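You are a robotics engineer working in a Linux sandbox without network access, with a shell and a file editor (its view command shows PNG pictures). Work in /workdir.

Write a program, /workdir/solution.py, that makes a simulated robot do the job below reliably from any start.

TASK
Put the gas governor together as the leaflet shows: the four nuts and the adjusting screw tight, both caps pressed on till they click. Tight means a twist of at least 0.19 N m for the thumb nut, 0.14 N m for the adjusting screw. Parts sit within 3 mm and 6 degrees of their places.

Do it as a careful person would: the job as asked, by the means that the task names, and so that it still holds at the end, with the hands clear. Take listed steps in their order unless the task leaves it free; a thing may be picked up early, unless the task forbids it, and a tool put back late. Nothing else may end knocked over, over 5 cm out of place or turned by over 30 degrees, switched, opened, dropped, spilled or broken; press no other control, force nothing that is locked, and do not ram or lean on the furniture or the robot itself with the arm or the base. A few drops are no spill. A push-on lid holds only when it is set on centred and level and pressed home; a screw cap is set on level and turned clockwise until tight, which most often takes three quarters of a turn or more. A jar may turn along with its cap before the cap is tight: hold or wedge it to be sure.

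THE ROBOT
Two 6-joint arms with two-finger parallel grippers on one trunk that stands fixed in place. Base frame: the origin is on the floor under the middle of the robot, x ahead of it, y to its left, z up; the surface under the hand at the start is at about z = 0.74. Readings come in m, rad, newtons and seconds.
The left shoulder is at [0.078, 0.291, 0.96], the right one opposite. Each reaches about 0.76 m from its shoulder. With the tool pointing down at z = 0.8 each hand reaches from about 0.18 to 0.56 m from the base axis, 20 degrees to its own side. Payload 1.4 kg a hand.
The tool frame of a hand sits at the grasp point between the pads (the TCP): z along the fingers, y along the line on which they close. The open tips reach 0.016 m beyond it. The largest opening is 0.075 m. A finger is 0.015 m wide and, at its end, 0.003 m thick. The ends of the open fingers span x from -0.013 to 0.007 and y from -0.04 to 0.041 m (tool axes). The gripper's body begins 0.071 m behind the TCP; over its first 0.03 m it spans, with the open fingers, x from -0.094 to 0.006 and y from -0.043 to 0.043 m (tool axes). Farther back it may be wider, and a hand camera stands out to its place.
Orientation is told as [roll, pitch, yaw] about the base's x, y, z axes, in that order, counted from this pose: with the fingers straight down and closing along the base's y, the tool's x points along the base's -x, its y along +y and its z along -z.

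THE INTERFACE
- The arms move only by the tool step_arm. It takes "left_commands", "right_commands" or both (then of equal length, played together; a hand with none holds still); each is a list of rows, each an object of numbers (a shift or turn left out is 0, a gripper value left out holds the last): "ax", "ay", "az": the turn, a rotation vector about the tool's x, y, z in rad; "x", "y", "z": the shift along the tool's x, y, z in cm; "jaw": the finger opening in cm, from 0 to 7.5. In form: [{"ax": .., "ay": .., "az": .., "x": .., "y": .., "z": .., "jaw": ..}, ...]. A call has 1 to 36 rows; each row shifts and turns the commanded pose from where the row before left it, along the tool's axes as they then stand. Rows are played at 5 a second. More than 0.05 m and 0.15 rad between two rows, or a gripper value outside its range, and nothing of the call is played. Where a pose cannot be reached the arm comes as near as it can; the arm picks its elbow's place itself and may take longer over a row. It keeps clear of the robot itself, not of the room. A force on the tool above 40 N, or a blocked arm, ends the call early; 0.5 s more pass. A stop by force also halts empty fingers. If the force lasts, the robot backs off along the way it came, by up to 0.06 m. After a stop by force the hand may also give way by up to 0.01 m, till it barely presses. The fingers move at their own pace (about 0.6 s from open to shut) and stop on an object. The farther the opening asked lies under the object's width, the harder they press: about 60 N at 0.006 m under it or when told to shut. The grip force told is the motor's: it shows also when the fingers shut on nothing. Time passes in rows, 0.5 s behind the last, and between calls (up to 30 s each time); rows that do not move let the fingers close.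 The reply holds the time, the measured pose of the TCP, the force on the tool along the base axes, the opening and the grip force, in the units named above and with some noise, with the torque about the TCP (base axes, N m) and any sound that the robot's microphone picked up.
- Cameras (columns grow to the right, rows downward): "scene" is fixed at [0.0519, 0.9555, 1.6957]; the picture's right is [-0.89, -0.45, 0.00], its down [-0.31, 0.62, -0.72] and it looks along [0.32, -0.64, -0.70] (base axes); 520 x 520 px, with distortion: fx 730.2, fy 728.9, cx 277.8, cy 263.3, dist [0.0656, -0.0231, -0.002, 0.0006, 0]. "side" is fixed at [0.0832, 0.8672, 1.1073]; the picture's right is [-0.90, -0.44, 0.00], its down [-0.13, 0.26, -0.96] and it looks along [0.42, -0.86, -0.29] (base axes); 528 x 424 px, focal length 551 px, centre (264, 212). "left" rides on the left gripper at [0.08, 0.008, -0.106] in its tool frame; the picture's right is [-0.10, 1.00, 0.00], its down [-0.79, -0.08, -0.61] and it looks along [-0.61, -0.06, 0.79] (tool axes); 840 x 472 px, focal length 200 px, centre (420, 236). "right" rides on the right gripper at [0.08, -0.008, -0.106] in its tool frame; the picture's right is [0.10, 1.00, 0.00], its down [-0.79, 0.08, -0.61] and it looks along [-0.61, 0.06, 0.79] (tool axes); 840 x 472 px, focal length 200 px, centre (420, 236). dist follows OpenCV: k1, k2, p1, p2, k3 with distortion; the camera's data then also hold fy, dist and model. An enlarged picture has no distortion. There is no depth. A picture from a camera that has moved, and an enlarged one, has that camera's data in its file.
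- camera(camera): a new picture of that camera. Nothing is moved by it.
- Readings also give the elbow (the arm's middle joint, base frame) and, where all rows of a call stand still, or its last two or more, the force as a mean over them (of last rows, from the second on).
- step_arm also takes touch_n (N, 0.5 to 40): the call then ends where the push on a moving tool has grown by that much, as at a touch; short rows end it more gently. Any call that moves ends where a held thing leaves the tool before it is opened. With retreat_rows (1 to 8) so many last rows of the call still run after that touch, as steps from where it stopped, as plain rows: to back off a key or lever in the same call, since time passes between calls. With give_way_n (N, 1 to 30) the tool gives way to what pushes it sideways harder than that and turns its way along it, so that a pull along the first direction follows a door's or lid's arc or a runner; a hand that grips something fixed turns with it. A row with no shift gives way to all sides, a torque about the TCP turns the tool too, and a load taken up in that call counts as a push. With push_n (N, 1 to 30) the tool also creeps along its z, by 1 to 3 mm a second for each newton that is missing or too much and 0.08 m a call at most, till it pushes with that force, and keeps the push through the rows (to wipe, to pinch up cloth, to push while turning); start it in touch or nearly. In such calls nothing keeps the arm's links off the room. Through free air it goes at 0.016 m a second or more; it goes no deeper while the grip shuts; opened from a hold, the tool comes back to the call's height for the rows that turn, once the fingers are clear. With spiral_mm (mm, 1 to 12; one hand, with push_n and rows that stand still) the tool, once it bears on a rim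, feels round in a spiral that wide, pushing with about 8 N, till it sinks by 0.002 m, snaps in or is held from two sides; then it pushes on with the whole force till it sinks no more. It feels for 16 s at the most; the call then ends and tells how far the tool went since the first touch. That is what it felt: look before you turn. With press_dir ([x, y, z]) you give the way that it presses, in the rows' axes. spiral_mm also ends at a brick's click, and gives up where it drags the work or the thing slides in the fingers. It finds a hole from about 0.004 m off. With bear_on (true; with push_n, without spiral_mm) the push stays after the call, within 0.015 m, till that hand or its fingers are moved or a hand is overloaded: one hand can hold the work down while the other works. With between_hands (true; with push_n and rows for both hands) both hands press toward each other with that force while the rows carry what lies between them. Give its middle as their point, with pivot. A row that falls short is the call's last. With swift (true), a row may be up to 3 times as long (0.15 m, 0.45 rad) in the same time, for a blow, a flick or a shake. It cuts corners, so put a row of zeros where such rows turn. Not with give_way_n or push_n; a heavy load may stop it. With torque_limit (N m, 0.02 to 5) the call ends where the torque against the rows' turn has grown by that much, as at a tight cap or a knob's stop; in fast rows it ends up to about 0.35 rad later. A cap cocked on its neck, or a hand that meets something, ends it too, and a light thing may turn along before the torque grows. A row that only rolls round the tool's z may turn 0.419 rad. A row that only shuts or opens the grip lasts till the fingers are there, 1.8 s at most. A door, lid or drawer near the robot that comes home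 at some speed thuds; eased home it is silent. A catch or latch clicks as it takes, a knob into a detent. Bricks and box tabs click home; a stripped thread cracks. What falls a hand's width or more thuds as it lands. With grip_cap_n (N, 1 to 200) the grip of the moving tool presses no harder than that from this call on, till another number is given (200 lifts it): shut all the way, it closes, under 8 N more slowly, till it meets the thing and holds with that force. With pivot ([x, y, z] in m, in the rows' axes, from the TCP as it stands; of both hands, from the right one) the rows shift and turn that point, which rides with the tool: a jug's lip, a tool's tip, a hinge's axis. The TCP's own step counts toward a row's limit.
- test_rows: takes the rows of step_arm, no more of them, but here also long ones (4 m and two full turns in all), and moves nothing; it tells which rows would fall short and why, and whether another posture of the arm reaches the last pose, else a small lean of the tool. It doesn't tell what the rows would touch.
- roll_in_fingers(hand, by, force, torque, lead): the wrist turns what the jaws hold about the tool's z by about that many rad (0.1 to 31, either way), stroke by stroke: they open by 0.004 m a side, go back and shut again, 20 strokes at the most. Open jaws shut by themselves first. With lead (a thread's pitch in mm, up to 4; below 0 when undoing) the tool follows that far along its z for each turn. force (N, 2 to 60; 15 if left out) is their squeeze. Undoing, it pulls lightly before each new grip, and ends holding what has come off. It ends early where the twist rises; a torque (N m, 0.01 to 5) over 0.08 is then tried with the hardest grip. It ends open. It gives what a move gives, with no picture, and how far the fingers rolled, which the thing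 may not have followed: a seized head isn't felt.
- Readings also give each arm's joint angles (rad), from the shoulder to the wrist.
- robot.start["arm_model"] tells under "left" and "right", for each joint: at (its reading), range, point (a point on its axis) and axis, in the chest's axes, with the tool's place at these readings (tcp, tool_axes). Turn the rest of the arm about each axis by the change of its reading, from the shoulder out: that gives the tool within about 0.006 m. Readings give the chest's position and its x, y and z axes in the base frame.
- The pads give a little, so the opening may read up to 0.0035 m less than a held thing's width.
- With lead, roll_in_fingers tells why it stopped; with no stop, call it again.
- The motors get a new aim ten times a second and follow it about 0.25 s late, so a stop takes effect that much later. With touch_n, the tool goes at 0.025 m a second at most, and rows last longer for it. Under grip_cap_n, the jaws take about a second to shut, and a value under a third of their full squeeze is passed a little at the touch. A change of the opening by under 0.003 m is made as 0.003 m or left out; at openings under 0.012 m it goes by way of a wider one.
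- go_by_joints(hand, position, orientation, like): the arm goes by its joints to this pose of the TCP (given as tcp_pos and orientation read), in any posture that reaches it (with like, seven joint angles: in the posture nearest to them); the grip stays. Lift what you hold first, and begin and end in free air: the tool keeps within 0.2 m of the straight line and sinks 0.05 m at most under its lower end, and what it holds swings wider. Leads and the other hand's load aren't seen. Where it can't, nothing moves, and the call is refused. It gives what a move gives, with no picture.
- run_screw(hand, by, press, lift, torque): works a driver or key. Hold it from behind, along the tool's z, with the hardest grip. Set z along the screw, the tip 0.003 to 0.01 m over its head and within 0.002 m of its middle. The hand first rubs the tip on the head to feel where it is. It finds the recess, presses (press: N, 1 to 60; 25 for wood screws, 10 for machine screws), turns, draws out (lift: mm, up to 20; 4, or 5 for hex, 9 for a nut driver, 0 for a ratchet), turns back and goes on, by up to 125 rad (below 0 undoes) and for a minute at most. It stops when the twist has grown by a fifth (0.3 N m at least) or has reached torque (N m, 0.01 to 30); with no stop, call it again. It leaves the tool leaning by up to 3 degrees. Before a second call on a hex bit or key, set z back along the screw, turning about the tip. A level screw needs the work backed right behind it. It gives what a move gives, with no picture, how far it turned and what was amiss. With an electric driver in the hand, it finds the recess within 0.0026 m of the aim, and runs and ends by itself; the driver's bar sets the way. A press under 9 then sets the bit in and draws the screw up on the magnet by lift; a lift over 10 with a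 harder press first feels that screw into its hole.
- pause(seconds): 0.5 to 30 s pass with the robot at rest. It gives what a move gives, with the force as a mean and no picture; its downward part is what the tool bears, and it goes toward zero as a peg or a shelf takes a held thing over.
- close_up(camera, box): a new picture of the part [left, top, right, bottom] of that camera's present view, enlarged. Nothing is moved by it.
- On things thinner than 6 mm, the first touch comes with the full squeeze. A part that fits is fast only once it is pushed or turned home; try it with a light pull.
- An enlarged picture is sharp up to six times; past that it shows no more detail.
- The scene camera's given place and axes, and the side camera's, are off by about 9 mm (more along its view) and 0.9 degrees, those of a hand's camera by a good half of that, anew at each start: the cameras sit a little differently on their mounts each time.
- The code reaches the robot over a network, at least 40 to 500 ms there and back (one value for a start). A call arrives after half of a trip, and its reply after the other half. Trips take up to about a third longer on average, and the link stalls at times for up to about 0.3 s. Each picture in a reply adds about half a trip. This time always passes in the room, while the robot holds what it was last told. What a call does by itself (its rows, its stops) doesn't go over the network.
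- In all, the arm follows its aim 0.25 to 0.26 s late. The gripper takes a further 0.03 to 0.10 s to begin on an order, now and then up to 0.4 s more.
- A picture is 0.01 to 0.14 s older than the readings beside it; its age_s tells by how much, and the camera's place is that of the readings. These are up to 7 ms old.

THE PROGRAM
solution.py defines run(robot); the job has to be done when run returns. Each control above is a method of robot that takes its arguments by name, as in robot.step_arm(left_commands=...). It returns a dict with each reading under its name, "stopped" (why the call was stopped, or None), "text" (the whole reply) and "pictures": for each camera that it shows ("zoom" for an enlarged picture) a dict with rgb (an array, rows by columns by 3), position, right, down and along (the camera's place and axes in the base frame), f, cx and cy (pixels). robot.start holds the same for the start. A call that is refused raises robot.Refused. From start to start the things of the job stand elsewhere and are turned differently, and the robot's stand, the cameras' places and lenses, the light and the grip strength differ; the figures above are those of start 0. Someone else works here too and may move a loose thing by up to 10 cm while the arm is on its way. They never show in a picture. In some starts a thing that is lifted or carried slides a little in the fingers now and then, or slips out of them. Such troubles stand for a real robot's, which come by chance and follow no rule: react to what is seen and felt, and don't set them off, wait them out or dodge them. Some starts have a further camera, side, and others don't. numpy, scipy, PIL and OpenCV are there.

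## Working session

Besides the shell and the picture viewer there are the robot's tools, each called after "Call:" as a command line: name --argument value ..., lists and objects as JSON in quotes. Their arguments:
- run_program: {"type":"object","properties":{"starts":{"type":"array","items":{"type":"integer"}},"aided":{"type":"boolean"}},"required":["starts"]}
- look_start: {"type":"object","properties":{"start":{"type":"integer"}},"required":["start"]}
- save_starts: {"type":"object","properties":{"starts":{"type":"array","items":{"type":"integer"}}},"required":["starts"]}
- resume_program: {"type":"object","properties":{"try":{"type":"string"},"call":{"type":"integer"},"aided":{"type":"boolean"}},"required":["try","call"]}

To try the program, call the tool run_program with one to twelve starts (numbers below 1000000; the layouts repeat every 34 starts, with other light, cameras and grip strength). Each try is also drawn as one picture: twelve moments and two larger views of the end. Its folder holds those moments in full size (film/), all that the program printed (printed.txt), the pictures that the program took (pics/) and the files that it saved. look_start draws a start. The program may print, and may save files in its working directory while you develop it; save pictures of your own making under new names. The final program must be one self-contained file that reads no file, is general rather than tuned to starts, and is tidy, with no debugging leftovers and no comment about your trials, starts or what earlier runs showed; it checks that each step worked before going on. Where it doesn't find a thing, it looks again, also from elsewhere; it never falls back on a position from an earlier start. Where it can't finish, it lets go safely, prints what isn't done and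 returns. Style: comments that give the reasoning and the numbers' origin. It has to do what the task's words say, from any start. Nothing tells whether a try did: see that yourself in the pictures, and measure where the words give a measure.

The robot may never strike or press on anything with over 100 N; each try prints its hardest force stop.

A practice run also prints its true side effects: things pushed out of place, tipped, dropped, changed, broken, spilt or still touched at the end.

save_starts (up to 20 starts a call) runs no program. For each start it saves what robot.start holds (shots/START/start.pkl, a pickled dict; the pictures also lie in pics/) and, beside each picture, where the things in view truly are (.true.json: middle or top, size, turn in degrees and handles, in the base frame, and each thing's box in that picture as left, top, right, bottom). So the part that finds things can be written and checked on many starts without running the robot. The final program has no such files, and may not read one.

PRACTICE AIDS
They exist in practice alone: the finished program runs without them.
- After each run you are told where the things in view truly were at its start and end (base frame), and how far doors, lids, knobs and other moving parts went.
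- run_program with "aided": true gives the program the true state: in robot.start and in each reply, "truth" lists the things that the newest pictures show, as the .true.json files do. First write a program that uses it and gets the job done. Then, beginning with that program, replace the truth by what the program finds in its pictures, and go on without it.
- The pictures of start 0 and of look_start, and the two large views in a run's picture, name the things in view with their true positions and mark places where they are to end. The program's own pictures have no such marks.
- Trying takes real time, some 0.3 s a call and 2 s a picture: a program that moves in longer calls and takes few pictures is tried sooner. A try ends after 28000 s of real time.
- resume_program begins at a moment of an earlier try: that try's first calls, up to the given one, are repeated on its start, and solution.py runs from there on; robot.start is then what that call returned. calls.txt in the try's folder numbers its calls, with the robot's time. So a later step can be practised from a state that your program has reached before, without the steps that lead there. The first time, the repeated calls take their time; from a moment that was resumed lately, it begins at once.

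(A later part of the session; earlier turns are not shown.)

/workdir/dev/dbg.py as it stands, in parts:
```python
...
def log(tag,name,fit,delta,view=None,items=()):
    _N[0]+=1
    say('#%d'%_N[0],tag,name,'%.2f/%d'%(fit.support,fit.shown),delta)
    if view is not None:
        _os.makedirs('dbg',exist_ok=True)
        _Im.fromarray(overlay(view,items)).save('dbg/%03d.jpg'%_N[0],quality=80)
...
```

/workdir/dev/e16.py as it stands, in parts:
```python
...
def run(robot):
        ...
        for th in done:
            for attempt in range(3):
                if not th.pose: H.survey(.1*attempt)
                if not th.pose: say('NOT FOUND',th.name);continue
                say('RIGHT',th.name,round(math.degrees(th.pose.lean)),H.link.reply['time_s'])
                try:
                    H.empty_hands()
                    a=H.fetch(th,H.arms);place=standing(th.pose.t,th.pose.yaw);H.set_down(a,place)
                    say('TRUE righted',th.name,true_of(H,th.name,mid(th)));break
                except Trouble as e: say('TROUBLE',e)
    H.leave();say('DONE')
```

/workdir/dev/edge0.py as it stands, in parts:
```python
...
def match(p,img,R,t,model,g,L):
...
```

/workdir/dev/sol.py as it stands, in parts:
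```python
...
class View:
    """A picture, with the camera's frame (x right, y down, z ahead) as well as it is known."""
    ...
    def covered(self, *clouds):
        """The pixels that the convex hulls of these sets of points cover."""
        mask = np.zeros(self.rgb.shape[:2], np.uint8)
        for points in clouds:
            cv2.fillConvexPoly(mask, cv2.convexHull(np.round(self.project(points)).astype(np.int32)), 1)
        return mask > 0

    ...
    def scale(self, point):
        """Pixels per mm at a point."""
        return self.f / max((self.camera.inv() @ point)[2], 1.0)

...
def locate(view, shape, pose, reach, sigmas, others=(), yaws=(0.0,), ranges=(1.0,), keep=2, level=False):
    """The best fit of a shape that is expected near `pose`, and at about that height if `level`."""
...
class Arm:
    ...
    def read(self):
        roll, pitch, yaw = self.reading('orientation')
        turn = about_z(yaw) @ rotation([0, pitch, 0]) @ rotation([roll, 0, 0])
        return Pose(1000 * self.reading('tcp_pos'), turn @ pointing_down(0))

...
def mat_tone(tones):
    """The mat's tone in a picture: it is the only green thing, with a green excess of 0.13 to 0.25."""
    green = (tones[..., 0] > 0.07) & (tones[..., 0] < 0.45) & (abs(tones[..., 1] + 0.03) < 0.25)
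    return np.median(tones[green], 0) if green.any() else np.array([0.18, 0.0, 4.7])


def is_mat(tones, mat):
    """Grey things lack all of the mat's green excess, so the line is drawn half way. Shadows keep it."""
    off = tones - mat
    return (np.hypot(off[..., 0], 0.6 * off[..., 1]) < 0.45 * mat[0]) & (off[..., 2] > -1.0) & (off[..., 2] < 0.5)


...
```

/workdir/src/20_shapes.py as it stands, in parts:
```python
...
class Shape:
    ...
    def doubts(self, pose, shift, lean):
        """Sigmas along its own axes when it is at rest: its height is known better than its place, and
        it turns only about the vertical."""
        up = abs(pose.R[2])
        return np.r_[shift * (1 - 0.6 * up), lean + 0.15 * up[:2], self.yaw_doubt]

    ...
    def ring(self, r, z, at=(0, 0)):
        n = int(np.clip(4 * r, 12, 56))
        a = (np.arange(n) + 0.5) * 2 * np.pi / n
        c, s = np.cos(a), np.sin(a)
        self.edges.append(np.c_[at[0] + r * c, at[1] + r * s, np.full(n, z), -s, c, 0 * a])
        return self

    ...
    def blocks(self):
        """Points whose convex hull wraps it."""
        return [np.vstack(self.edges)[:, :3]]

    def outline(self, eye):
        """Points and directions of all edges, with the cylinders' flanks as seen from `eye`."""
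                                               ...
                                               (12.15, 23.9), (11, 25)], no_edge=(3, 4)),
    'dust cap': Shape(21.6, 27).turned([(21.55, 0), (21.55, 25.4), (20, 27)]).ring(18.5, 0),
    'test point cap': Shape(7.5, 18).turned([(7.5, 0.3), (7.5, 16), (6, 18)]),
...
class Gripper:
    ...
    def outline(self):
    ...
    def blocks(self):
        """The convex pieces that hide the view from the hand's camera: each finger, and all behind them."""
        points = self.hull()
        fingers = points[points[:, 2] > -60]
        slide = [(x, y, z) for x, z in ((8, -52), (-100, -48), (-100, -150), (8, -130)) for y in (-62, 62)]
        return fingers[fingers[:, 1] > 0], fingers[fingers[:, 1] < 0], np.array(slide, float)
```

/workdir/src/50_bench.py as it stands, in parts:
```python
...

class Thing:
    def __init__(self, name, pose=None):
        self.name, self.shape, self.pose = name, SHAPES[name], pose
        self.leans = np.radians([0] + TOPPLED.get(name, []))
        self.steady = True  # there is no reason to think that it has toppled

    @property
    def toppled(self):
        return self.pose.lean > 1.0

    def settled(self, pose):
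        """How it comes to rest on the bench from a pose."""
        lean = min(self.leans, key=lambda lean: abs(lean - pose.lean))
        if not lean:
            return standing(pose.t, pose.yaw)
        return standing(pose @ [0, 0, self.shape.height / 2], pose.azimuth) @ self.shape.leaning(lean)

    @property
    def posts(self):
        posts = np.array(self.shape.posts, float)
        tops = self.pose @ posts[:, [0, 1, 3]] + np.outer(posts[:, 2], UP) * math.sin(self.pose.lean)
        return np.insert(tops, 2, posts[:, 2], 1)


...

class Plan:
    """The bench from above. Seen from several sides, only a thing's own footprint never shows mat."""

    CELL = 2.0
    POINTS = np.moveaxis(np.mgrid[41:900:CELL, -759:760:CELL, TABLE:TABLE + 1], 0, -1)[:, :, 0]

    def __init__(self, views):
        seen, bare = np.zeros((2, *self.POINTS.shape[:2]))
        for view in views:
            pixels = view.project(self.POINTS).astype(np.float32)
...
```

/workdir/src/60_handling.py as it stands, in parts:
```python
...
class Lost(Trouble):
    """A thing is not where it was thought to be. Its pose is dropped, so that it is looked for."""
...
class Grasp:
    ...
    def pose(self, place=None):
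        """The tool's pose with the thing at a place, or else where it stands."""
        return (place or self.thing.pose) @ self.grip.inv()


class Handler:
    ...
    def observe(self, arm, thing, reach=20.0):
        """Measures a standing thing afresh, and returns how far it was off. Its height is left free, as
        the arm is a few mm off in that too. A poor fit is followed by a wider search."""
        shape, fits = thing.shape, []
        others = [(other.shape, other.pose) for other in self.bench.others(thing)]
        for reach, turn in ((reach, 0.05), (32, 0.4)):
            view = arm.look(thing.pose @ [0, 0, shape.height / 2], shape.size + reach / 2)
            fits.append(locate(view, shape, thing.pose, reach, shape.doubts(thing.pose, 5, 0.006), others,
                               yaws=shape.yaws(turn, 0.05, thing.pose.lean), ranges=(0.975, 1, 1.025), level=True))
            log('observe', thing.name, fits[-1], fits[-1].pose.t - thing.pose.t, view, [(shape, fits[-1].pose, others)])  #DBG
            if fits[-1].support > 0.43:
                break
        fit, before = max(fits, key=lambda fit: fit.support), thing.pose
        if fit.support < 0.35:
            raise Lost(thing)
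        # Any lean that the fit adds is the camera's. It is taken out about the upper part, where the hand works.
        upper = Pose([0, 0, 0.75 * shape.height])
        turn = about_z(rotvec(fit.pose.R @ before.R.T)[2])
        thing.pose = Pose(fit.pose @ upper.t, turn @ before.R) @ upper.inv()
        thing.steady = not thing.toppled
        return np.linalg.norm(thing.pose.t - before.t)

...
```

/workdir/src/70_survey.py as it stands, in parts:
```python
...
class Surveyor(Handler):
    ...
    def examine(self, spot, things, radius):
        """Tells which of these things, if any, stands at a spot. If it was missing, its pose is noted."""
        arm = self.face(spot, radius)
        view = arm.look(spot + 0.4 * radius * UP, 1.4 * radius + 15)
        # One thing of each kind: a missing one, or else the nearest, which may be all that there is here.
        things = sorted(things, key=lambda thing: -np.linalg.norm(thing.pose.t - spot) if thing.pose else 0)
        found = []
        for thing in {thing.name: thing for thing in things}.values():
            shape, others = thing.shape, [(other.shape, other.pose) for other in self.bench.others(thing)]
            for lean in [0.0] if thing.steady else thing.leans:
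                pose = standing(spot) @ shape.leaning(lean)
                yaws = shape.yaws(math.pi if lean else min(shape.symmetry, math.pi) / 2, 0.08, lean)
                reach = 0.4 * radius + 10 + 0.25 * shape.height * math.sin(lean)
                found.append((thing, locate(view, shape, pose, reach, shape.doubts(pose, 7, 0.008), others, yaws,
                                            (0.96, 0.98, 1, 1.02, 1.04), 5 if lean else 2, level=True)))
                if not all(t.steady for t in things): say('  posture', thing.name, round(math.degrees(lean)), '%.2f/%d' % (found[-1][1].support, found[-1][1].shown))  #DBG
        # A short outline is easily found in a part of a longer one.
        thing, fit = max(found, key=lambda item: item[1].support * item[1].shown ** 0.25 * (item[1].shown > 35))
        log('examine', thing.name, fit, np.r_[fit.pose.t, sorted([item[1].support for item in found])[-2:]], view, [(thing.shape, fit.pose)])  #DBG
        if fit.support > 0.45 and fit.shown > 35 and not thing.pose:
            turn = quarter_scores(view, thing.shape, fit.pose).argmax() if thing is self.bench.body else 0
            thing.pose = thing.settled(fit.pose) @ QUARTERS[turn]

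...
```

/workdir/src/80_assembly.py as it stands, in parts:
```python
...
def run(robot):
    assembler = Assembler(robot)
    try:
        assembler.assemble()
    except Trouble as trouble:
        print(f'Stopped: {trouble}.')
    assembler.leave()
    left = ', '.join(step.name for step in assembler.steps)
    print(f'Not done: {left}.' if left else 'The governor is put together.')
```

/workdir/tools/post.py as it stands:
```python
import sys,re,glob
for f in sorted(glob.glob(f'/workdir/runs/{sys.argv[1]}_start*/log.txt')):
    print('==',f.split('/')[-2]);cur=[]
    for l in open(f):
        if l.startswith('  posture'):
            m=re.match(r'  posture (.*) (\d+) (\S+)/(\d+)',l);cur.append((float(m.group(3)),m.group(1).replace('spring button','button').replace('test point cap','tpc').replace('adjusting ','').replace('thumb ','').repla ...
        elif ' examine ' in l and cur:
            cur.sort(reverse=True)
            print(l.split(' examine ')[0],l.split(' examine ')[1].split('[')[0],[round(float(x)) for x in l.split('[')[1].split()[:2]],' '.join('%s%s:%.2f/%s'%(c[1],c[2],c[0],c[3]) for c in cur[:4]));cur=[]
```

```bash
cd /workdir; for s in 34 3 2 4 5 7 10 13; do echo "== $s"; grep -E "^(TRUE right|RIGHT|TROUBLE|NOT|  STOP|  >>)" runs/046_start$s/log.txt | sed 's/array.*//; s/TRUE righted/=>/' | cut -c1-90 | tr '\n' ';'; echo; done; python3 tools/post.py 046 | awk '$0 !~ / 0\.[0-3][0-9]\/[0-9]+  \[/' | cut -c1-110
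```

```text
== 34
RIGHT thumb nut 0 561.0;=> thumb nut None;NOT FOUND adjusting screw;NOT FOUND adjusting screw;NOT FOUND adjusting screw;RIGHT spring 90 800.9;=> spring None;RIGHT test point cap 90 900.0;=> test point cap None;
== 3
RIGHT dust cap 90 653.9;=> dust cap (0, ;RIGHT spring button 180 737.1;=> spring button (0, ;RIGHT adjusting screw 98 864.4;=> adjusting screw (0, ;RIGHT thumb nut 90 953.7;=> thumb nut (0, ;
== 2
RIGHT spring button 90 572.8;=> spring button None;RIGHT adjusting screw 180 646.0;=> adjusting screw (0, ;NOT FOUND thumb nut;NOT FOUND thumb nut;RIGHT thumb nut 0 934.8;TROUBLE the thumb nut is not where it was;RIGHT valve spindle 105 967.3;=> valve spindle (0, ;
== 4
RIGHT valve spindle 105 440.5;=> valve spindle (0, ;RIGHT thumb nut 90 508.1;=> thumb nut (0, ;RIGHT adjusting screw 98 573.9;=> adjusting screw (0, ;RIGHT spring 90 635.2;=> spring (180, ;
== 5
RIGHT dust cap 90 591.2;=> dust cap (0, ;RIGHT spring button 90 663.7;=> spring button (0, ;RIGHT adjusting screw 98 733.1;=> adjusting screw (0, ;RIGHT thumb nut 90 850.0;=> thumb nut (0, ;
== 7
RIGHT test point cap 180 670.2;=> test point cap None;RIGHT dust cap 180 782.6;=> dust cap None;RIGHT spring button 180 898.4;=> spring button None;RIGHT adjusting screw 180 1019.4;=> adjusting screw (0, ;
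== 10
RIGHT spring 90 521.4;=> spring (180, ;RIGHT test point cap 90 607.2;=> test point cap (0, ;RIGHT dust cap 90 675.3;=> dust cap (0, ;RIGHT spring button 180 749.9;TROUBLE the spring button is not where it was;RIGHT spring button 180 822.1;=> spring button (0, ;
== 13
RIGHT valve spindle 105 666.4;=> valve spindle (0, ;RIGHT thumb nut 90 760.2;  STOP t829 stopped in row 3 (left hand): the held thing left the tool; the commanded pose;TROUBLE the thumb nut is not in the fingers;RIGHT thumb nut 0 906.9;=> thumb nut (0, ;RIGHT adjusting screw 98 955.7;TROUBLE the adjusting screw is not where it was;NOT FOUND adjusting screw;NOT FOUND adjusting screw;RIGHT spring 90 1141.4;TROUBLE the spring is not where it was;RIGHT spring 90 1266.2;TROUBLE the spring is not where it was;RIGHT spring 90 1396.1;=> spring (180, ;
== 046_start10
#65 dust cap 0.76/144  [439, -87] dust90:0.76/144 spring90:0.22/82 tpc90:0.18/64 button90:0.18/102
#66 valve spindle 0.63/177  [535, 138] spindle0:0.63/177 tpc180:0.35/28 tpc0:0.32/33 button180:0.32/76
#67 spring button 0.62/90  [294, 128] button180:0.62/90 tpc180:0.31/61 tpc90:0.30/60 tpc0:0.28/85
#68 spring 0.66/137  [485, 219] spring90:0.66/137 tpc90:0.51/73 tpc180:0.44/60 button180:0.33/90
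#69 test point cap 0.50/72  [419, 220] tpc90:0.50/72 tpc180:0.38/57 tpc0:0.30/81 spring90:0.24/105
#102 valve spindle 0.65/177  [536, 138] spindle0:0.65/177 tpc0:0.36/33 button180:0.31/79 button90:0.23/64
#103 spring button 0.71/90  [342, 192] button180:0.71/90 button0:0.46/132 spring0:0.32/136 tpc0:0.26/84
== 046_start13
#56 valve spindle 0.48/193  [379, 107] spindle105:0.48/193 nut90:0.30/138 tpc0:0.23/84 button0:0.21/133
#57 adjusting screw 0.43/172  [361, 196] screw98:0.43/172 spring90:0.32/84 nut90:0.31/99 tpc0:0.28/85
#58 thumb nut 0.45/144  [355, 295] nut90:0.45/144 tpc0:0.30/84 spring90:0.28/103 nut180:0.24/99
#62 spring 0.53/84  [364, 394] spring90:0.53/84 screw98:0.33/173 nut180:0.33/101 spring0:0.26/136
#63 spring 0.51/94  [530, 500] spring90:0.51/94 spindle105:0.24/86 screw180:0.21/82 screw98:0.19/75
#81 adjusting screw 0.47/48  [578, -168] nut180:0.52/12 screw98:0.47/48 screw180:0.43/25 nut90:0.39/45
#83 thumb nut 0.64/156  [352, 297] nut0:0.64/156 nut180:0.45/100 button0:0.35/133 screw0:0.26/174
#93 adjusting screw 0.42/153  [360, 196] screw98:0.42/153 spring90:0.37/137 tpc0:0.31/84 nut0:0.25/156
#94 adjusting screw 0.41/153  [361, 196] screw98:0.41/153 spring90:0.34/137 tpc0:0.23/84 spring0:0.23/136
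#95 spring 0.46/96  [531, 501] spring90:0.46/96 screw98:0.19/89 screw180:0.14/71 spindle0:0.11/130
#102 spring 0.46/101  [530, 500] spring90:0.46/101 screw98:0.23/69 screw0:0.23/76 screw180:0.16/80
#106 adjusting screw 0.40/152  [361, 197] screw98:0.40/152 spring90:0.35/137 tpc0:0.24/84 spring0:0.23/136
#107 spring 0.53/84  [365, 395] spring90:0.53/84 screw98:0.30/173 tpc0:0.27/84 spring0:0.24/136
#108 spring 0.60/137  [710, -109] spring90:0.60/137 screw98:0.23/182 spring0:0.22/137 tpc0:0.19/80
== 046_start2
#66 adjusting screw 0.55/153  [245, -53] screw180:0.55/153 button0:0.42/132 button180:0.26/91 screw0:0.23/174
#67 valve spindle 0.50/192  [381, 183] button90:0.52/115 spindle105:0.50/192 nut90:0.38/132 tpc0:0.21/85
#68 thumb nut 0.44/146  [358, 275] nut90:0.44/146 button90:0.40/93 tpc0:0.28/84 nut180:0.22/99
#69 spring 0.69/135  [418, 311] button180:0.71/35 spring0:0.69/135 nut180:0.50/35 nut0:0.44/66
#70 spring button 0.70/118  [447, 448] button90:0.70/118 nut90:0.43/108 nut0:0.24/157 spindle105:0.20/171
#71 thumb nut 0.43/142  [357, 275] nut90:0.43/142 button90:0.40/102 tpc0:0.30/85 nut0:0.25/156
#72 thumb nut 0.43/61  [426, 313] button180:0.60/35 nut180:0.44/37 nut0:0.43/61 button0:0.42/57
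#98 thumb nut 0.41/144  [357, 275] nut90:0.41/144 tpc0:0.29/85 nut180:0.28/98 nut0:0.25/155
#99 spring button 0.50/59  [427, 312] nut180:0.55/31 button0:0.50/59 nut0:0.45/51 spindle0:0.37/88
#100 thumb nut 0.42/144  [357, 275] nut90:0.42/144 tpc0:0.28/85 nut180:0.25/99 nut0:0.24/156
#101 spring button 0.45/61  [427, 313] button0:0.45/61 nut180:0.44/35 nut0:0.43/64 spring0:0.35/136
#102 thumb nut 0.44/138  [638, -66] nut90:0.44/138 tpc0:0.20/80 spindle105:0.20/149 dust0:0.16/165
#103 thumb nut 0.45/61  [428, 312] nut180:0.48/37 nut0:0.45/61 button0:0.43/71 spindle0:0.34/89
== 046_start3
#65 spring button 0.75/90  [297, 477] button180:0.75/90 nut180:0.59/94 button0:0.50/132 spring0:0.35/135
#66 spring 0.68/136  [411, 370] button180:0.80/48 spring0:0.68/136 nut180:0.52/54 button0:0.45/85
#67 thumb nut 0.55/98  [269, 29] nut90:0.55/98 button90:0.44/94 tpc0:0.27/84 nut180:0.24/102
#68 dust cap 0.76/144  [450, -114] dust90:0.76/144 screw98:0.19/180 button180:0.19/90 button90:0.16/103
#69 adjusting screw 0.49/154  [329, -179] screw98:0.49/154 button90:0.35/115 tpc0:0.34/85 button180:0.27/91
== 046_start34
#61 adjusting screw 0.41/154  [358, -38] tpc90:0.43/76 screw98:0.41/154 tpc180:0.39/60 tpc0:0.36/84
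#62 thumb nut 0.60/156  [262, 2] nut0:0.60/156 nut180:0.44/101 button0:0.29/133 tpc180:0.28/61
#64 spring 0.49/103  [365, 80] spring90:0.49/103 nut90:0.35/98 tpc90:0.34/64 tpc180:0.32/61
#65 test point cap 0.76/74  [449, 478] tpc90:0.76/74 tpc180:0.33/60 tpc0:0.24/84 spring90:0.18/116
#66 spring 0.48/137  [724, -146] spring90:0.48/137 tpc90:0.26/73 tpc180:0.19/70 tpc0:0.17/79
#68 adjusting screw 0.42/154  [358, -38] tpc90:0.42/75 screw98:0.42/154 tpc180:0.39/60 tpc0:0.35/84
#69 spring 0.51/137  [709, -145] spring90:0.51/137 tpc90:0.27/64 screw98:0.18/174 tpc180:0.17/70
#75 adjusting screw 0.41/153  [359, -38] tpc90:0.43/75 screw98:0.41/153 tpc180:0.39/60 tpc0:0.31/84
#76 spring 0.58/137  [699, -148] spring90:0.58/137 tpc90:0.23/73 tpc180:0.18/70 tpc0:0.16/79
#77 adjusting screw 0.42/154  [359, -38] screw98:0.42/154 tpc90:0.41/76 tpc180:0.39/60 tpc0:0.31/84
#78 spring 0.55/137  [708, -148] spring90:0.55/137 tpc90:0.35/73 screw98:0.13/157 spring0:0.12/137
#79 spring 0.50/137  [711, -148] spring90:0.50/137 tpc90:0.23/63 screw98:0.21/167 tpc180:0.11/71
#80 spring 0.62/137  [705, -222] spring90:0.62/137 tpc90:0.25/64 tpc0:0.24/79 screw98:0.22/169
#82 adjusting screw 0.40/154  [358, -38] screw98:0.40/154 tpc90:0.39/76 tpc180:0.37/60 tpc0:0.34/84
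== 046_start4
#57 adjusting screw 0.53/171  [390, -140] screw98:0.53/171 spring90:0.35/85 nut90:0.34/98 nut180:0.26/102
#58 thumb nut 0.47/142  [418, -63] nut90:0.47/142 tpc0:0.32/84 spring90:0.28/104 button0:0.25/133
#60 spring 0.58/103  [333, 438] spring90:0.58/103 spindle105:0.30/170 screw98:0.30/171 nut0:0.28/157
#61 valve spindle 0.59/149  [457, 432] spindle105:0.59/149 spring0:0.21/136 spring90:0.20/137 ring0:0.18/167
== 046_start5
#65 adjusting screw 0.51/181  [482, 261] screw98:0.51/181 tpc0:0.31/84 nut90:0.31/99 button90:0.30/93
#66 spring button 0.74/116  [477, 191] button90:0.74/116 nut90:0.44/98 button180:0.19/91 nut0:0.18/156
#67 thumb nut 0.42/143  [331, -36] nut90:0.42/143 button90:0.36/102 tpc0:0.30/84 nut180:0.23/101
#68 dust cap 0.71/144  [467, -196] dust90:0.71/144 nut90:0.20/100 button90:0.20/117 screw98:0.19/180
#70 thumb nut 0.42/141  [331, -36] nut90:0.42/141 button90:0.35/101 tpc0:0.27/84 button0:0.24/133
#72 spring button 0.40/134  [450, 722] button180:0.41/102 button0:0.40/134 nut90:0.37/108 button90:0.32/100
#103 thumb nut 0.47/142  [331, -36] nut90:0.47/142 tpc0:0.31/84 button0:0.27/133 nut0:0.24/156
== 046_start7
#83 dust cap 0.62/162  [281, -61] dust180:0.62/162 dust0:0.60/162 screw180:0.40/155 tpc180:0.32/60
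#84 adjusting screw 0.57/156  [369, -20] screw180:0.57/156 button180:0.32/91 ring0:0.28/168 tpc90:0.25/73
#85 spring button 0.73/91  [337, 84] button180:0.73/91 spring0:0.36/136 tpc90:0.33/73 tpc180:0.33/60
#86 test point cap 0.84/60  [349, 341] tpc180:0.84/60 tpc0:0.60/84 tpc90:0.20/73 button90:0.16/116
```

```bash
cd /workdir; grep -v posture runs/046_start13/log.txt | sed -n '/RIGHT adjusting/,$p' | grep -v " lower \| examine " | cut -c1-120 | head -50; cat > /tmp/band.py <<'E'
import sys,re,glob,cv2,numpy as np
sys.path.insert(0,'/workdir/dev')
from sol import *
for f in sorted(glob.glob('/workdir/runs/046_start*/log.txt')):
    out=[];cur=[]
    for l in open(f):
        if l.startswith('  posture'):
            m=re.match(r'  posture (.*) (\d+) (\S+)/(\d+)',l);cur.append((float(m.group(3))*int(m.group(4))**.25*(int(m.group(4))>35),m.group(1)[-6:],int(m.group(2)),float(m.group(3))))
        elif ' examine ' in l and cur:
            b=max(cur);cur=[]
            if b[2]==0 or b[3]<.3: continue
            n=int(l.split()[0][1:]);im=cv2.imread(f[:-7]+'dbg/%03d.jpg'%n)[...,::-1].copy()
            d=(im[...,0]>180)&(im[...,2]>180)&(im[...,1]<90);p=np.argwhere(d)[:,::-1].astype(np.int32)
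            mask=cv2.fillConvexPoly(np.zeros(d.shape,np.uint8),cv2.convexHull(p),1)
            r=cv2.distanceTransform(1-mask,cv2.DIST_L2,3)/4.0
            v=View(dict(rgb=im,f=1,cx=0,cy=0),None);t=v.tones;m=is_mat(t,mat_tone(t))
            out.append('#%d %s%d %.2f %s: %.2f %.2f'%(n,b[1],b[2],b[3],[round(float(x)) for x in l.split('[')[1].split()[:2]],m[(r>3)&(r<7)].mean(),m[(r>5)&(r<9)].mean()))
    print(f.split('/')[-2],' | '.join(out))
E
python3 /tmp/band.py
```

```text
RIGHT adjusting screw 98 955.7
shift dust cap [ 555.44 -169.92] [ 440.00 -125.00] 0 0 right 12
#89 observe dust cap 0.71/157 [-1.75 -1.70  1.80]
#90 observe dust cap 0.74/156 [-0.33  0.83  0.11]
t983 r shut p [ 550.28 -170.76  768.10] F [ 0.60 -0.30 -0.20] w42.1 g22 
#91 inspect dust cap 0.72/144 [ 0.30 -0.29  0.31  0.29 -0.44 -0.06]
TROUBLE the adjusting screw is not where it was
NOT FOUND adjusting screw
NOT FOUND adjusting screw
RIGHT spring 90 1141.4
#96 inspect dust cap 0.74/144 [-0.08  0.07  0.05 -0.09 -0.08  0.02]
#97 observe dust cap 0.71/162 [ 0.46 -0.97  0.30]
shift spring [364.37 394.33] [360.94 398.67] 90 13 left -31
#98 observe spring 0.28/82 [-0.60 -0.20  4.05]
#99 observe spring 0.31/82 [-0.81  0.23  4.36]
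TROUBLE the spring is not where it was
RIGHT spring 90 1266.2
shift filter ring [520.39 513.92] [410.00 520.00] 0 0 left 0
#103 observe filter ring 0.88/167 [-0.69 -1.44 -2.41]
#104 observe filter ring 0.86/167 [-0.14 -0.49  0.23]
t1291 l shut p [519.58 511.84 771.38] F [-3.00 -1.60  1.00] w35.0 g26 
#105 inspect filter ring 0.77/139 [-1.57  0.42  0.30 -0.38  0.04  0.00]
TROUBLE the spring is not where it was
RIGHT spring 90 1396.1
#110 inspect filter ring 0.69/139 [ 0.00 -0.07 -0.01  0.11 -0.02  0.00]
#111 observe filter ring 0.83/167 [ 0.07 -0.29 -1.46]
shift spring [364.54 394.93] [360.94 398.67] 90 13 left -31
#112 observe spring 0.32/82 [-1.13 -1.01  3.45]
#113 observe spring 0.48/82 [ 0.50  0.18 -3.53]
#114 observe spring 0.49/82 [0.15 0.20 0.08]
t1441 l shut p [387.06 404.07 757.17] F [-0.60  0.00  0.20] w22.4 g22 
#115 inspect spring 0.60/52 [ 0.51  0.28  0.44  0.44 -0.16 -0.73]
#116 inspect spring 0.52/52 [-0.07  0.08  0.23 -0.10 -0.04  0.16]
#117 observe spring 0.43/137 [ 0.48  1.02 -2.04]
#118 observe spring 0.65/136 [-6.42 -1.18  0.40]
#119 observe spring 0.64/135 [ 0.74 -1.20 -0.21]
t1482 l shut p [358.33 396.26 775.79] F [1.30 0.10 0.30] w22.3 g22 
#120 inspect spring 0.59/106 [-0.11 -0.10  0.38 -0.06 -0.51  0.00]
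#121 inspect spring 0.58/107 [-0.17  0.01  0.18 -0.08 -0.14 -0.00]
#122 observe spring 0.63/135 [-0.77 -0.26 -1.23]
TRUE righted spring (180, array([ 1.20, -0.50,  1.20]))
DONE
046_start10 #65 st cap90 0.76 [439, -87]: 0.95 0.99 | #67 button180 0.62 [294, 128]: 0.99 1.00 | #68 spring90 0.66 [485, 219]: 0.90 0.97 | #69 nt cap90 0.50 [419, 220]: 0.98 1.00 | #103 button180 0.71 [342, 192]: 0.98 1.00
046_start13 #56 pindle105 0.48 [379, 107]: 0.99 1.00 | #57  screw98 0.43 [361, 196]: 0.97 1.00 | #58 mb nut90 0.45 [355, 295]: 1.00 1.00 | #59  screw98 0.34 [369, 395]: 0.80 0.83 | #60  screw98 0.37 [734, 36]: 0.48 0.48 | #61  screw98 0.39 [361, 196]: 0.99 1.00 | #62 spring90 0.53 [364, 394]: 0.89 0.97 | #63 spring90 0.51 [530, 500]: 0.56 0.62 | #81  screw98 0.47 [578, -168]: 0.37 0.42 | #82  screw98 0.39 [361, 196]: 0.99 1.00 | #93  screw98 0.42 [360, 196]: 0.99 1.00 | #94  screw98 0.41 [361, 196]: 0.99 1.00 | #95 spring90 0.46 [531, 501]: 0.56 0.63 | #100  screw98 0.39 [361, 196]: 0.99 1.00 | #101  screw98 0.33 [364, 395]: 0.89 0.97 | #102 spring90 0.46 [530, 500]: 0.55 0.62 | #106  screw98 0.40 [361, 197]: 0.99 1.00 | #107 spring90 0.53 [365, 395]: 0.90 0.97 | #108 spring90 0.60 [710, -109]: 0.27 0.29 | #109  screw98 0.37 [734, 34]: 0.46 0.41
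046_start2 #66  screw180 0.55 [245, -53]: 0.89 0.99 | #67 pindle105 0.50 [381, 183]: 0.98 1.00 | #68 mb nut90 0.44 [358, 275]: 0.97 1.00 | #70 button90 0.70 [447, 448]: 0.92 0.99 | #71 mb nut90 0.43 [357, 275]: 0.96 1.00 | #98 mb nut90 0.41 [357, 275]: 0.99 1.00 | #100 mb nut90 0.42 [357, 275]: 0.97 1.00 | #102 mb nut90 0.44 [638, -66]: 0.56 0.58
046_start3 #65 button180 0.75 [297, 477]: 0.98 1.00 | #67 mb nut90 0.55 [269, 29]: 1.00 1.00 | #68 st cap90 0.76 [450, -114]: 0.98 1.00 | #69  screw98 0.49 [329, -179]: 0.97 1.00
046_start34 #61  screw98 0.41 [358, -38]: 0.97 1.00 | #63 spring90 0.38 [479, 44]: 0.57 0.60 | #64 spring90 0.49 [365, 80]: 0.90 0.97 | #65 nt cap90 0.76 [449, 478]: 0.97 1.00 | #66 spring90 0.48 [724, -146]: 0.65 0.65 | #68  screw98 0.42 [358, -38]: 0.97 1.00 | #69 spring90 0.51 [709, -145]: 0.63 0.66 | #75  screw98 0.41 [359, -38]: 0.97 1.00 | #76 spring90 0.58 [699, -148]: 0.65 0.63 | #77  screw98 0.42 [359, -38]: 0.96 1.00 | #78 spring90 0.55 [708, -148]: 0.61 0.56 | #79 spring90 0.50 [711, -148]: 0.64 0.64 | #80 spring90 0.62 [705, -222]: 0.21 0.23 | #82  screw98 0.40 [358, -38]: 0.98 1.00 | #84 spring90 0.38 [722, -144]: 0.68 0.68 | #85 spring90 0.39 [721, -143]: 0.67 0.66
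046_start4 #57  screw98 0.53 [390, -140]: 0.99 1.00 | #58 mb nut90 0.47 [418, -63]: 0.98 1.00 | #60 spring90 0.58 [333, 438]: 0.95 0.99 | #61 pindle105 0.59 [457, 432]: 0.98 1.00
046_start5 #65  screw98 0.51 [482, 261]: 0.98 1.00 | #66 button90 0.74 [477, 191]: 0.88 0.91 | #67 mb nut90 0.42 [331, -36]: 0.99 1.00 | #68 st cap90 0.71 [467, -196]: 0.94 0.99 | #70 mb nut90 0.42 [331, -36]: 0.99 1.00 | #103 mb nut90 0.47 [331, -36]: 0.99 1.00
046_start7 #83 st cap180 0.62 [281, -61]: 0.99 1.00 | #84  screw180 0.57 [369, -20]: 0.98 1.00 | #85 button180 0.73 [337, 84]: 0.99 1.00 | #86 nt cap180 0.84 [349, 341]: 0.99 1.00
```

```bash
cd /workdir; python3 - <<'E'
def sub(f,a,b):
    f='src/'+f;s=open(f).read();assert s.count(a)==1,(f,a,s.count(a));open(f,'w').write(s.replace(a,b))
sub('20_shapes.py',".ring(18.5, 0),",",")
sub('50_bench.py',"""class Plan:
""","""def mat_round(view, shape, pose):
    \"\"\"The share of mat in a band from 5 to 9 mm round a thing's outline.\"\"\"
    outside = ~view.covered(pose @ shape.blocks()[0])
    distance = cv2.distanceTransform(outside.astype(np.uint8), cv2.DIST_L2, 3) / view.scale(pose.t)
    band, tones = abs(distance - 7) < 2, view.tones
    return (is_mat(tones, mat_tone(tones)) & band).sum() / max(band.sum(), 1)


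class Plan:
""")
sub('70_survey.py',"""                found.append((thing, locate(view, shape, pose, reach, shape.doubts(pose, 7, 0.008), others, yaws,
                                            (0.96, 0.98, 1, 1.02, 1.04), 5 if lean else 2, level=True)))
""","""                fit = locate(view, shape, pose, reach, shape.doubts(pose, 7, 0.008), others, yaws,
                             (0.96, 0.98, 1, 1.02, 1.04), 5 if lean else 2, level=True)
                if lean:  # the plain outline of a toppled part is also found on the leaflet and on other parts
                    fit.support *= allowance(pose) * (mat_round(view, shape, fit.pose) > 0.78)
                found.append((thing, fit))
""")
sub('60_handling.py',"""        if fit.support < 0.35:
            raise Lost(thing)""","""        if fit.support * allowance(before) < 0.35:
            raise Lost(thing)""")
sub('50_bench.py',"""class Thing:
""","""def allowance(pose):
    \"\"\"A part that lies on its side loses a fifth of its outline in its own shadow.\"\"\"
    return 1 + 0.25 * math.sin(pose.lean)


class Thing:
""")
sub('80_assembly.py',"""        print(f'Stopped: {trouble}.')
""","""        print(f'Stopped: {trouble}.')
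    except (ValueError, IndexError, np.linalg.LinAlgError, cv2.error) as error:
        print(f'Stopped by a picture or reading that made no sense: {error}.')
""")
E
python3 dev/build.py dev/dbg.py dev/e16.py
```

```text
(no output)
```

Call:
run_program --starts '[34,2,13,8,9,11]' --aided true

```text
start 34: the program ran to its end; ended at 1002 s after 853 calls; force stops 0; side effects: none; picture: runs/047_start34/film.png
truly, at the start (base frame, m): governor body middle [0.5, 0.113, 0.775], turned -97.0 degrees; filter ring middle [0.297, 0.059, 0.756], turned 43.0 degrees; valve spindle middle [0.408, 0.408, 0.762], turned 124.0 degrees; diaphragm middle [0.504, 0.297, 0.75], turned 113.0 degrees; spring middle [0.367, 0.097, 0.759], turned -91.0 degrees; spring button middle [0.373, 0.141, 0.747], turned -89.0 degrees; governor cover middle [0.47, -0.093, 0.775], turned -90.0 degrees; thumb nut middle [0.613, 0.149, 0.746], turned 26.0 degrees; thumb nut middle [0.446, -0.003, 0.746], turned 119.0 degrees; thumb nut middle [0.546, -0.19, 0.746], turned 40.0 degrees; thumb nut middle [0.622, 0.092, 0.746], turned 66.0 degrees; adjusting screw middle [0.351, -0.039, 0.752], turned 51.0 degrees; dust cap middle [0.37, -0.223, 0.753], turned -128.0 degrees; test point cap middle [0.483, 0.474, 0.749], turned 118.0 degrees
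truly, at the end (base frame, m):

start 2: the program ran to its end; ended at 767 s after 630 calls; force stops 0; side effects: none; picture: runs/047_start2/film.png
truly, at the start (base frame, m): governor body middle [0.487, 0.187, 0.775], turned -75.0 degrees; filter ring middle [0.258, 0.111, 0.756], turned -16.0 degrees; valve spindle middle [0.381, 0.211, 0.762], turned -169.0 degrees; diaphragm middle [0.518, 0.366, 0.75], turned 58.0 degrees; spring middle [0.418, 0.311, 0.759], turned 38.0 degrees; spring button middle [0.472, 0.488, 0.747], turned -24.0 degrees; governor cover middle [0.494, 0.004, 0.775], turned 39.0 degrees; thumb nut middle [0.305, -0.092, 0.746], turned -124.0 degrees; thumb nut middle [0.292, 0.398, 0.746], turned -112.0 degrees; thumb nut middle [0.293, 0.249, 0.746], turned -174.0 degrees; thumb nut middle [0.371, -0.036, 0.746], turned -164.0 degrees; adjusting screw middle [0.397, -0.221, 0.752], turned 154.0 degrees; dust cap middle [0.408, -0.148, 0.753], turned -19.0 degrees; test point cap middle [0.401, 0.504, 0.749], turned 107.0 degrees
truly, at the end (base frame, m): governor body middle [0.487, 0.187, 0.775], turned -75.0 degrees; filter ring middle [0.258, 0.111, 0.756], turned -16.0 degrees; valve spindle middle [0.374, 0.193, 0.762], turned -143.0 degrees; diaphragm middle [0.518, 0.366, 0.75], turned 58.0 degrees; spring middle [0.397, 0.404, 0.759], turned 37.0 degrees; spring button middle [0.353, 0.461, 0.748], turned -84.0 degrees; governor cover middle [0.494, 0.004, 0.775], turned 39.0 degrees; thumb nut middle [0.305, -0.092, 0.746], turned -124.0 degrees; thumb nut middle [0.292, 0.398, 0.746], turned -112.0 degrees; thumb nut middle [0.352, 0.295, 0.746], turned 164.0 degrees; thumb nut middle [0.371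, -0.036, 0.746], turned -164.0 degrees; adjusting screw middle [0.281, -0.016, 0.752], turned 78.0 degrees; dust cap middle [0.408, -0.148, 0.753], turned -19.0 degrees; test point cap middle [0.401, 0.504, 0.749], turned 107.0 degrees

start 13: the program ran to its end; ended at 932 s after 615 calls; force stops 0; side effects: none; picture: runs/047_start13/film.png
truly, at the start (base frame, m): governor body middle [0.478, 0.166, 0.775], turned -88.0 degrees; filter ring middle [0.519, 0.513, 0.756], turned -24.0 degrees; valve spindle middle [0.37, 0.118, 0.762], turned 70.0 degrees; diaphragm middle [0.511, 0.352, 0.75], turned 106.0 degrees; spring middle [0.376, 0.395, 0.759], turned -82.0 degrees; spring button middle [0.283, 0.371, 0.747], turned 105.0 degrees; governor cover middle [0.543, -0.047, 0.775], turned 145.0 degrees; thumb nut middle [0.353, -0.008, 0.746], turned 119.0 degrees; thumb nut middle [0.292, 0.29, 0.746], turned 25.0 degrees; thumb nut middle [0.287, -0.157, 0.746], turned -101.0 degrees; thumb nut middle [0.266, 0.026, 0.746], turned -104.0 degrees; adjusting screw middle [0.623, 0.154, 0.752], turned -80.0 degrees; dust cap middle [0.552, -0.172, 0.753], turned 116.0 degrees; test point cap middle [0.425, 0.295, 0.749], turned 168.0 degrees
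truly, at the end (base frame, m): governor body middle [0.478, 0.166, 0.775], turned -88.0 degrees; filter ring middle [0.519, 0.513, 0.756], turned -24.0 degrees; valve spindle middle [0.371, 0.102, 0.762], turned 76.0 degrees; diaphragm middle [0.511, 0.352, 0.75], turned 106.0 degrees; spring middle [0.358, 0.401, 0.759], turned -57.0 degrees; spring button middle [0.283, 0.371, 0.747], turned 105.0 degrees; governor cover middle [0.543, -0.047, 0.775], turned 145.0 degrees; thumb nut middle [0.353, -0.008, 0.746], turned 119.0 degrees; thumb nut middle [0.352, 0.295, 0.746], turned 68.0 degrees; thumb nut middle [0.287, -0.157, 0.746], turned -101.0 degrees; thumb nut middle [0.266, 0.026, 0.746], turned -104.0 degrees; adjusting screw middle [0.368, 0.175, 0.752], turned -54.0 degrees; dust cap middle [0.552, -0.172, 0.753], turned 116.0 degrees; test point cap middle [0.425, 0.295, 0.749], turned 168.0 degrees

start 8: the program ran to its end; ended at 1007 s after 728 calls; force stops 0; side effects: none; picture: runs/047_start8/film.png
truly, at the start (base frame, m): governor body middle [0.4, 0.416, 0.775], turned -32.0 degrees; filter ring middle [0.313, 0.202, 0.756], turned -93.0 degrees; valve spindle middle [0.268, 0.447, 0.762], turned 121.0 degrees; diaphragm middle [0.602, 0.477, 0.75], turned 75.0 degrees; spring middle [0.305, 0.276, 0.759], turned 86.0 degrees; spring button middle [0.33, 0.545, 0.747], turned 18.0 degrees; governor cover middle [0.502, -0.109, 0.775], turned 177.0 degrees; thumb nut middle [0.565, 0.072, 0.746], turned -32.0 degrees; thumb nut middle [0.552, 0.231, 0.746], turned -131.0 degrees; thumb nut middle [0.479, 0.077, 0.746], turned 119.0 degrees; thumb nut middle [0.395, 0.195, 0.746], turned 68.0 degrees; adjusting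 screw middle [0.342, 0.019, 0.752], turned -177.0 degrees; dust cap middle [0.387, -0.11, 0.753], turned -9.0 degrees; test point cap middle [0.542, 0.329, 0.749], turned 24.0 degrees
truly, at the end (base frame, m): governor body middle [0.4, 0.416, 0.775], turned -32.0 degrees; filter ring middle [0.313, 0.202, 0.756], turned -93.0 degrees; valve spindle middle [0.281, 0.481, 0.749], turned -177.0 degrees; diaphragm middle [0.602, 0.477, 0.75], turned 75.0 degrees; spring middle [0.305, 0.276, 0.759], turned 86.0 degrees; spring button middle [0.33, 0.545, 0.747], turned 18.0 degrees; governor cover middle [0.502, -0.109, 0.775], turned 177.0 degrees; thumb nut middle [0.565, 0.072, 0.746], turned -32.0 degrees; thumb nut middle [0.552, 0.231, 0.746], turned -131.0 degrees; thumb nut middle [0.425, 0.088, 0.746], turned 89.0 degrees; thumb nut middle [0.416, 0.193, 0.746], turned 164.0 degrees; adjusting screw middle [0.369, 0.012, 0.752], turned -179.0 degrees; dust cap middle [0.387, -0.11, 0.753], turned -9.0 degrees; test point cap middle [0.542, 0.329, 0.749], turned 24.0 degrees

start 9: the program ran to its end; ended at 932 s after 749 calls; force stops 0; side effects: none; picture: runs/047_start9/film.png
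truly, at the start (base frame, m): governor body middle [0.471, 0.348, 0.775], turned 3.0 degrees; filter ring middle [0.612, 0.287, 0.756], turned 141.0 degrees; valve spindle middle [0.385, 0.447, 0.762], turned 79.0 degrees; diaphragm middle [0.34, 0.046, 0.75], turned -67.0 degrees; spring middle [0.616, 0.205, 0.759], turned -43.0 degrees; spring button middle [0.583, 0.07, 0.747], turned 103.0 degrees; governor cover middle [0.482, 0.078, 0.775], turned 180.0 degrees; thumb nut middle [0.568, -0.129, 0.746], turned -102.0 degrees; thumb nut middle [0.528, 0.213, 0.746], turned -131.0 degrees; thumb nut middle [0.372, -0.169, 0.746], turned -120.0 degrees; thumb nut middle [0.485, -0.027, 0.746], turned 70.0 degrees; adjusting screw middle [0.272, -0.132, 0.752], turned -165.0 degrees; dust cap middle [0.441, -0.191, 0.753], turned -95.0 degrees; test point cap middle [0.338, 0.2, 0.749], turned -167.0 degrees; swirl disc middle [0.445, 0.77, 0.791], turned -90.0 degrees; swirl disc rest middle [0.445, 0.77, 0.745], turned -90.0 degrees
truly, at the end (base frame, m): governor body middle [0.471, 0.348, 0.775], turned 3.0 degrees; filter ring middle [0.612, 0.287, 0.756], turned 141.0 degrees; valve spindle middle [0.385, 0.447, 0.762], turned 79.0 degrees; diaphragm middle [0.34, 0.046, 0.75], turned -67.0 degrees; spring middle [0.616, 0.205, 0.759], turned -43.0 degrees; spring button middle [0.396, -0.051, 0.748], turned -154.0 degrees; governor cover middle [0.482, 0.078, 0.775], turned 180.0 degrees; thumb nut middle [0.568, -0.129, 0.746], turned -102.0 degrees; thumb nut middle [0.528, 0.213, 0.746], turned -131.0 degrees; thumb nut middle [0.365, -0.17, 0.746], turned -148.0 degrees; thumb nut middle [0.485, -0.027, 0.746], turned 70.0 degrees; adjusting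 screw middle [0.297, -0.121, 0.752], turned -129.0 degrees; dust cap middle [0.453, -0.191, 0.753], turned -80.0 degrees; test point cap middle [0.338, 0.2, 0.749], turned -167.0 degrees; swirl disc middle [0.445, 0.77, 0.791], turned -90.0 degrees; swirl disc rest middle [0.445, 0.77, 0.745], turned -90.0 degrees

start 11: the program ran to its end; ended at 1108 s after 850 calls; force stops 0; side effects: none; picture: runs/047_start11/film.png
truly, at the start (base frame, m): governor body middle [0.538, -0.13, 0.775], turned 159.0 degrees; filter ring middle [0.341, 0.322, 0.756], turned -119.0 degrees; valve spindle middle [0.309, 0.128, 0.762], turned 11.0 degrees; diaphragm middle [0.534, 0.193, 0.75], turned 155.0 degrees; spring middle [0.393, 0.161, 0.759], turned -136.0 degrees; spring button middle [0.42, 0.069, 0.747], turned 36.0 degrees; governor cover middle [0.361, -0.198, 0.775], turned -144.0 degrees; thumb nut middle [0.347, 0.004, 0.746], turned 104.0 degrees; thumb nut middle [0.571, -0.437, 0.746], turned -6.0 degrees; thumb nut middle [0.46, -0.384, 0.746], turned 62.0 degrees; thumb nut middle [0.44, -0.315, 0.746], turned -176.0 degrees; adjusting screw middle [0.633, -0.289, 0.752], turned -157.0 degrees; dust cap middle [0.57, 0.031, 0.753], turned 174.0 degrees; test point cap middle [0.434, -0.013, 0.749], turned 123.0 degrees; swirl disc middle [0.495, 0.62, 0.791], turned -90.0 degrees; swirl disc rest middle [0.495, 0.62, 0.745], turned -90.0 degrees
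truly, at the end (base frame, m): governor body middle [0.538, -0.13, 0.775], turned 159.0 degrees; filter ring middle [0.341, 0.322, 0.756], turned -119.0 degrees; valve spindle middle [0.309, 0.128, 0.762], turned 11.0 degrees; diaphragm middle [0.534, 0.193, 0.75], turned 155.0 degrees; spring middle [0.423, 0.151, 0.759], turned -104.0 degrees; spring button middle [0.316, -0.066, 0.748], turned 118.0 degrees; governor cover middle [0.361, -0.198, 0.775], turned -144.0 degrees; thumb nut middle [0.347, 0.004, 0.746], turned 104.0 degrees; thumb nut middle [0.571, -0.437, 0.746], turned -6.0 degrees; thumb nut middle [0.46, -0.384, 0.746], turned 62.0 degrees; thumb nut middle [0.44, -0.315, 0.746], turned -176.0 degrees; adjusting screw middle [0.633, -0.289, 0.752], turned -157.0 degrees; dust cap middle [0.411, -0.065, 0.753], turned 134.0 degrees; test point cap middle [0.315, 0.066, 0.749], turned -94.0 degrees; swirl disc middle [0.495, 0.62, 0.791], turned -90.0 degrees; swirl disc rest middle [0.495, 0.62, 0.745], turned -90.0 degrees
```

```bash
cd /workdir; for s in 34 2 13 8 9 11; do echo "== $s"; grep -E "^(TRUE right|RIGHT|TROUBLE|NOT|  STOP|  >>)" runs/047_start$s/log.txt | sed 's/array.*//; s/TRUE righted/=>/' | cut -c1-90 | tr '\n' ';'; echo; done; grep -v posture runs/047_start8/log.txt | grep -E "spindle" | cut -c1-140 | tail -20
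```

```text
== 34
RIGHT thumb nut 0 489.7;=> thumb nut None;RIGHT adjusting screw 98 522.8;=> adjusting screw None;RIGHT spring 90 585.5;=> spring None;RIGHT test point cap 90 694.2;  STOP t752 stopped in row 3 (left hand): the held thing left the tool; the commanded pose;TROUBLE the test point cap is not in the fingers;RIGHT test point cap 90 800.6;  STOP t854 stopped in row 4 (left hand): the held thing left the tool; the commanded pose;TROUBLE the test point cap is not in the fingers;RIGHT test point cap 180 902.6;=> test point cap None;
== 2
TROUBLE in toppling the spring is not where it was;RIGHT spring button 90 497.7;=> spring button (0, ;RIGHT adjusting screw 98 565.7;=> adjusting screw (0, ;RIGHT thumb nut 90 635.5;=> thumb nut (0, ;RIGHT valve spindle 105 696.6;=> valve spindle (0, ;
== 13
  STOP t414 stopped in row 3 (left hand): the held thing left the tool; the commanded pose;TROUBLE in toppling the adjusting screw is not in the fingers;RIGHT valve spindle 105 564.8;=> valve spindle (0, ;RIGHT thumb nut 90 659.7;=> thumb nut (0, ;RIGHT adjusting screw 0 746.0;=> adjusting screw (0, ;RIGHT spring 90 833.4;=> spring (180, ;
== 8
RIGHT thumb nut 90 580.5;=> thumb nut (0, ;NOT FOUND valve spindle;NOT FOUND valve spindle;NOT FOUND valve spindle;RIGHT thumb nut 90 831.1;=> thumb nut (0, ;RIGHT adjusting screw 98 907.7;=> adjusting screw (0, ;
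== 9
RIGHT dust cap 90 573.9;=> dust cap (0, ;RIGHT spring button 180 646.7;=> spring button (0, ;RIGHT adjusting screw 180 764.6;=> adjusting screw (0, ;RIGHT thumb nut 90 867.2;=> thumb nut (0, ;
== 11
RIGHT spring 90 589.2;=> spring (0, ;RIGHT test point cap 180 671.9;=> test point cap (0, ;RIGHT dust cap 180 791.2;TROUBLE the dust cap has moved;RIGHT dust cap 90 853.0;TROUBLE the dust cap is not where it was;RIGHT dust cap 0 945.3;=> dust cap (0, ;RIGHT spring button 180 976.4;=> spring button (0, ;
#27 examine valve spindle 0.75/183 [267.04 448.76 741.20   0.45   0.75]
TOPPLE valve spindle 1
shift valve spindle [267.04 448.76] [276.01 511.41] 0 77 left -31
#34 observe valve spindle 0.85/159 [-1.68 -2.13  1.33]
#35 observe valve spindle 0.83/156 [-0.84  0.64  0.24]
#36 inspect valve spindle 0.84/103 [-0.50  0.71 -0.15 -0.06  0.29 -0.03]
#37 inspect valve spindle 0.80/104 [-0.44 -0.11  0.75  0.02  0.02  0.01]
#38 observe valve spindle 0.71/173 [ 3.20 -6.39  1.22]
TRUE toppled valve spindle 105 (105, array([ 5.90, -3.20, -1.20]))
#70 examine valve spindle 0.29/147 [283.77 475.30 754.60   0.15   0.29]
NOT FOUND valve spindle
NOT FOUND valve spindle
#72 examine valve spindle 0.28/147 [283.47 477.46 756.19   0.26   0.28]
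NOT FOUND valve spindle
```

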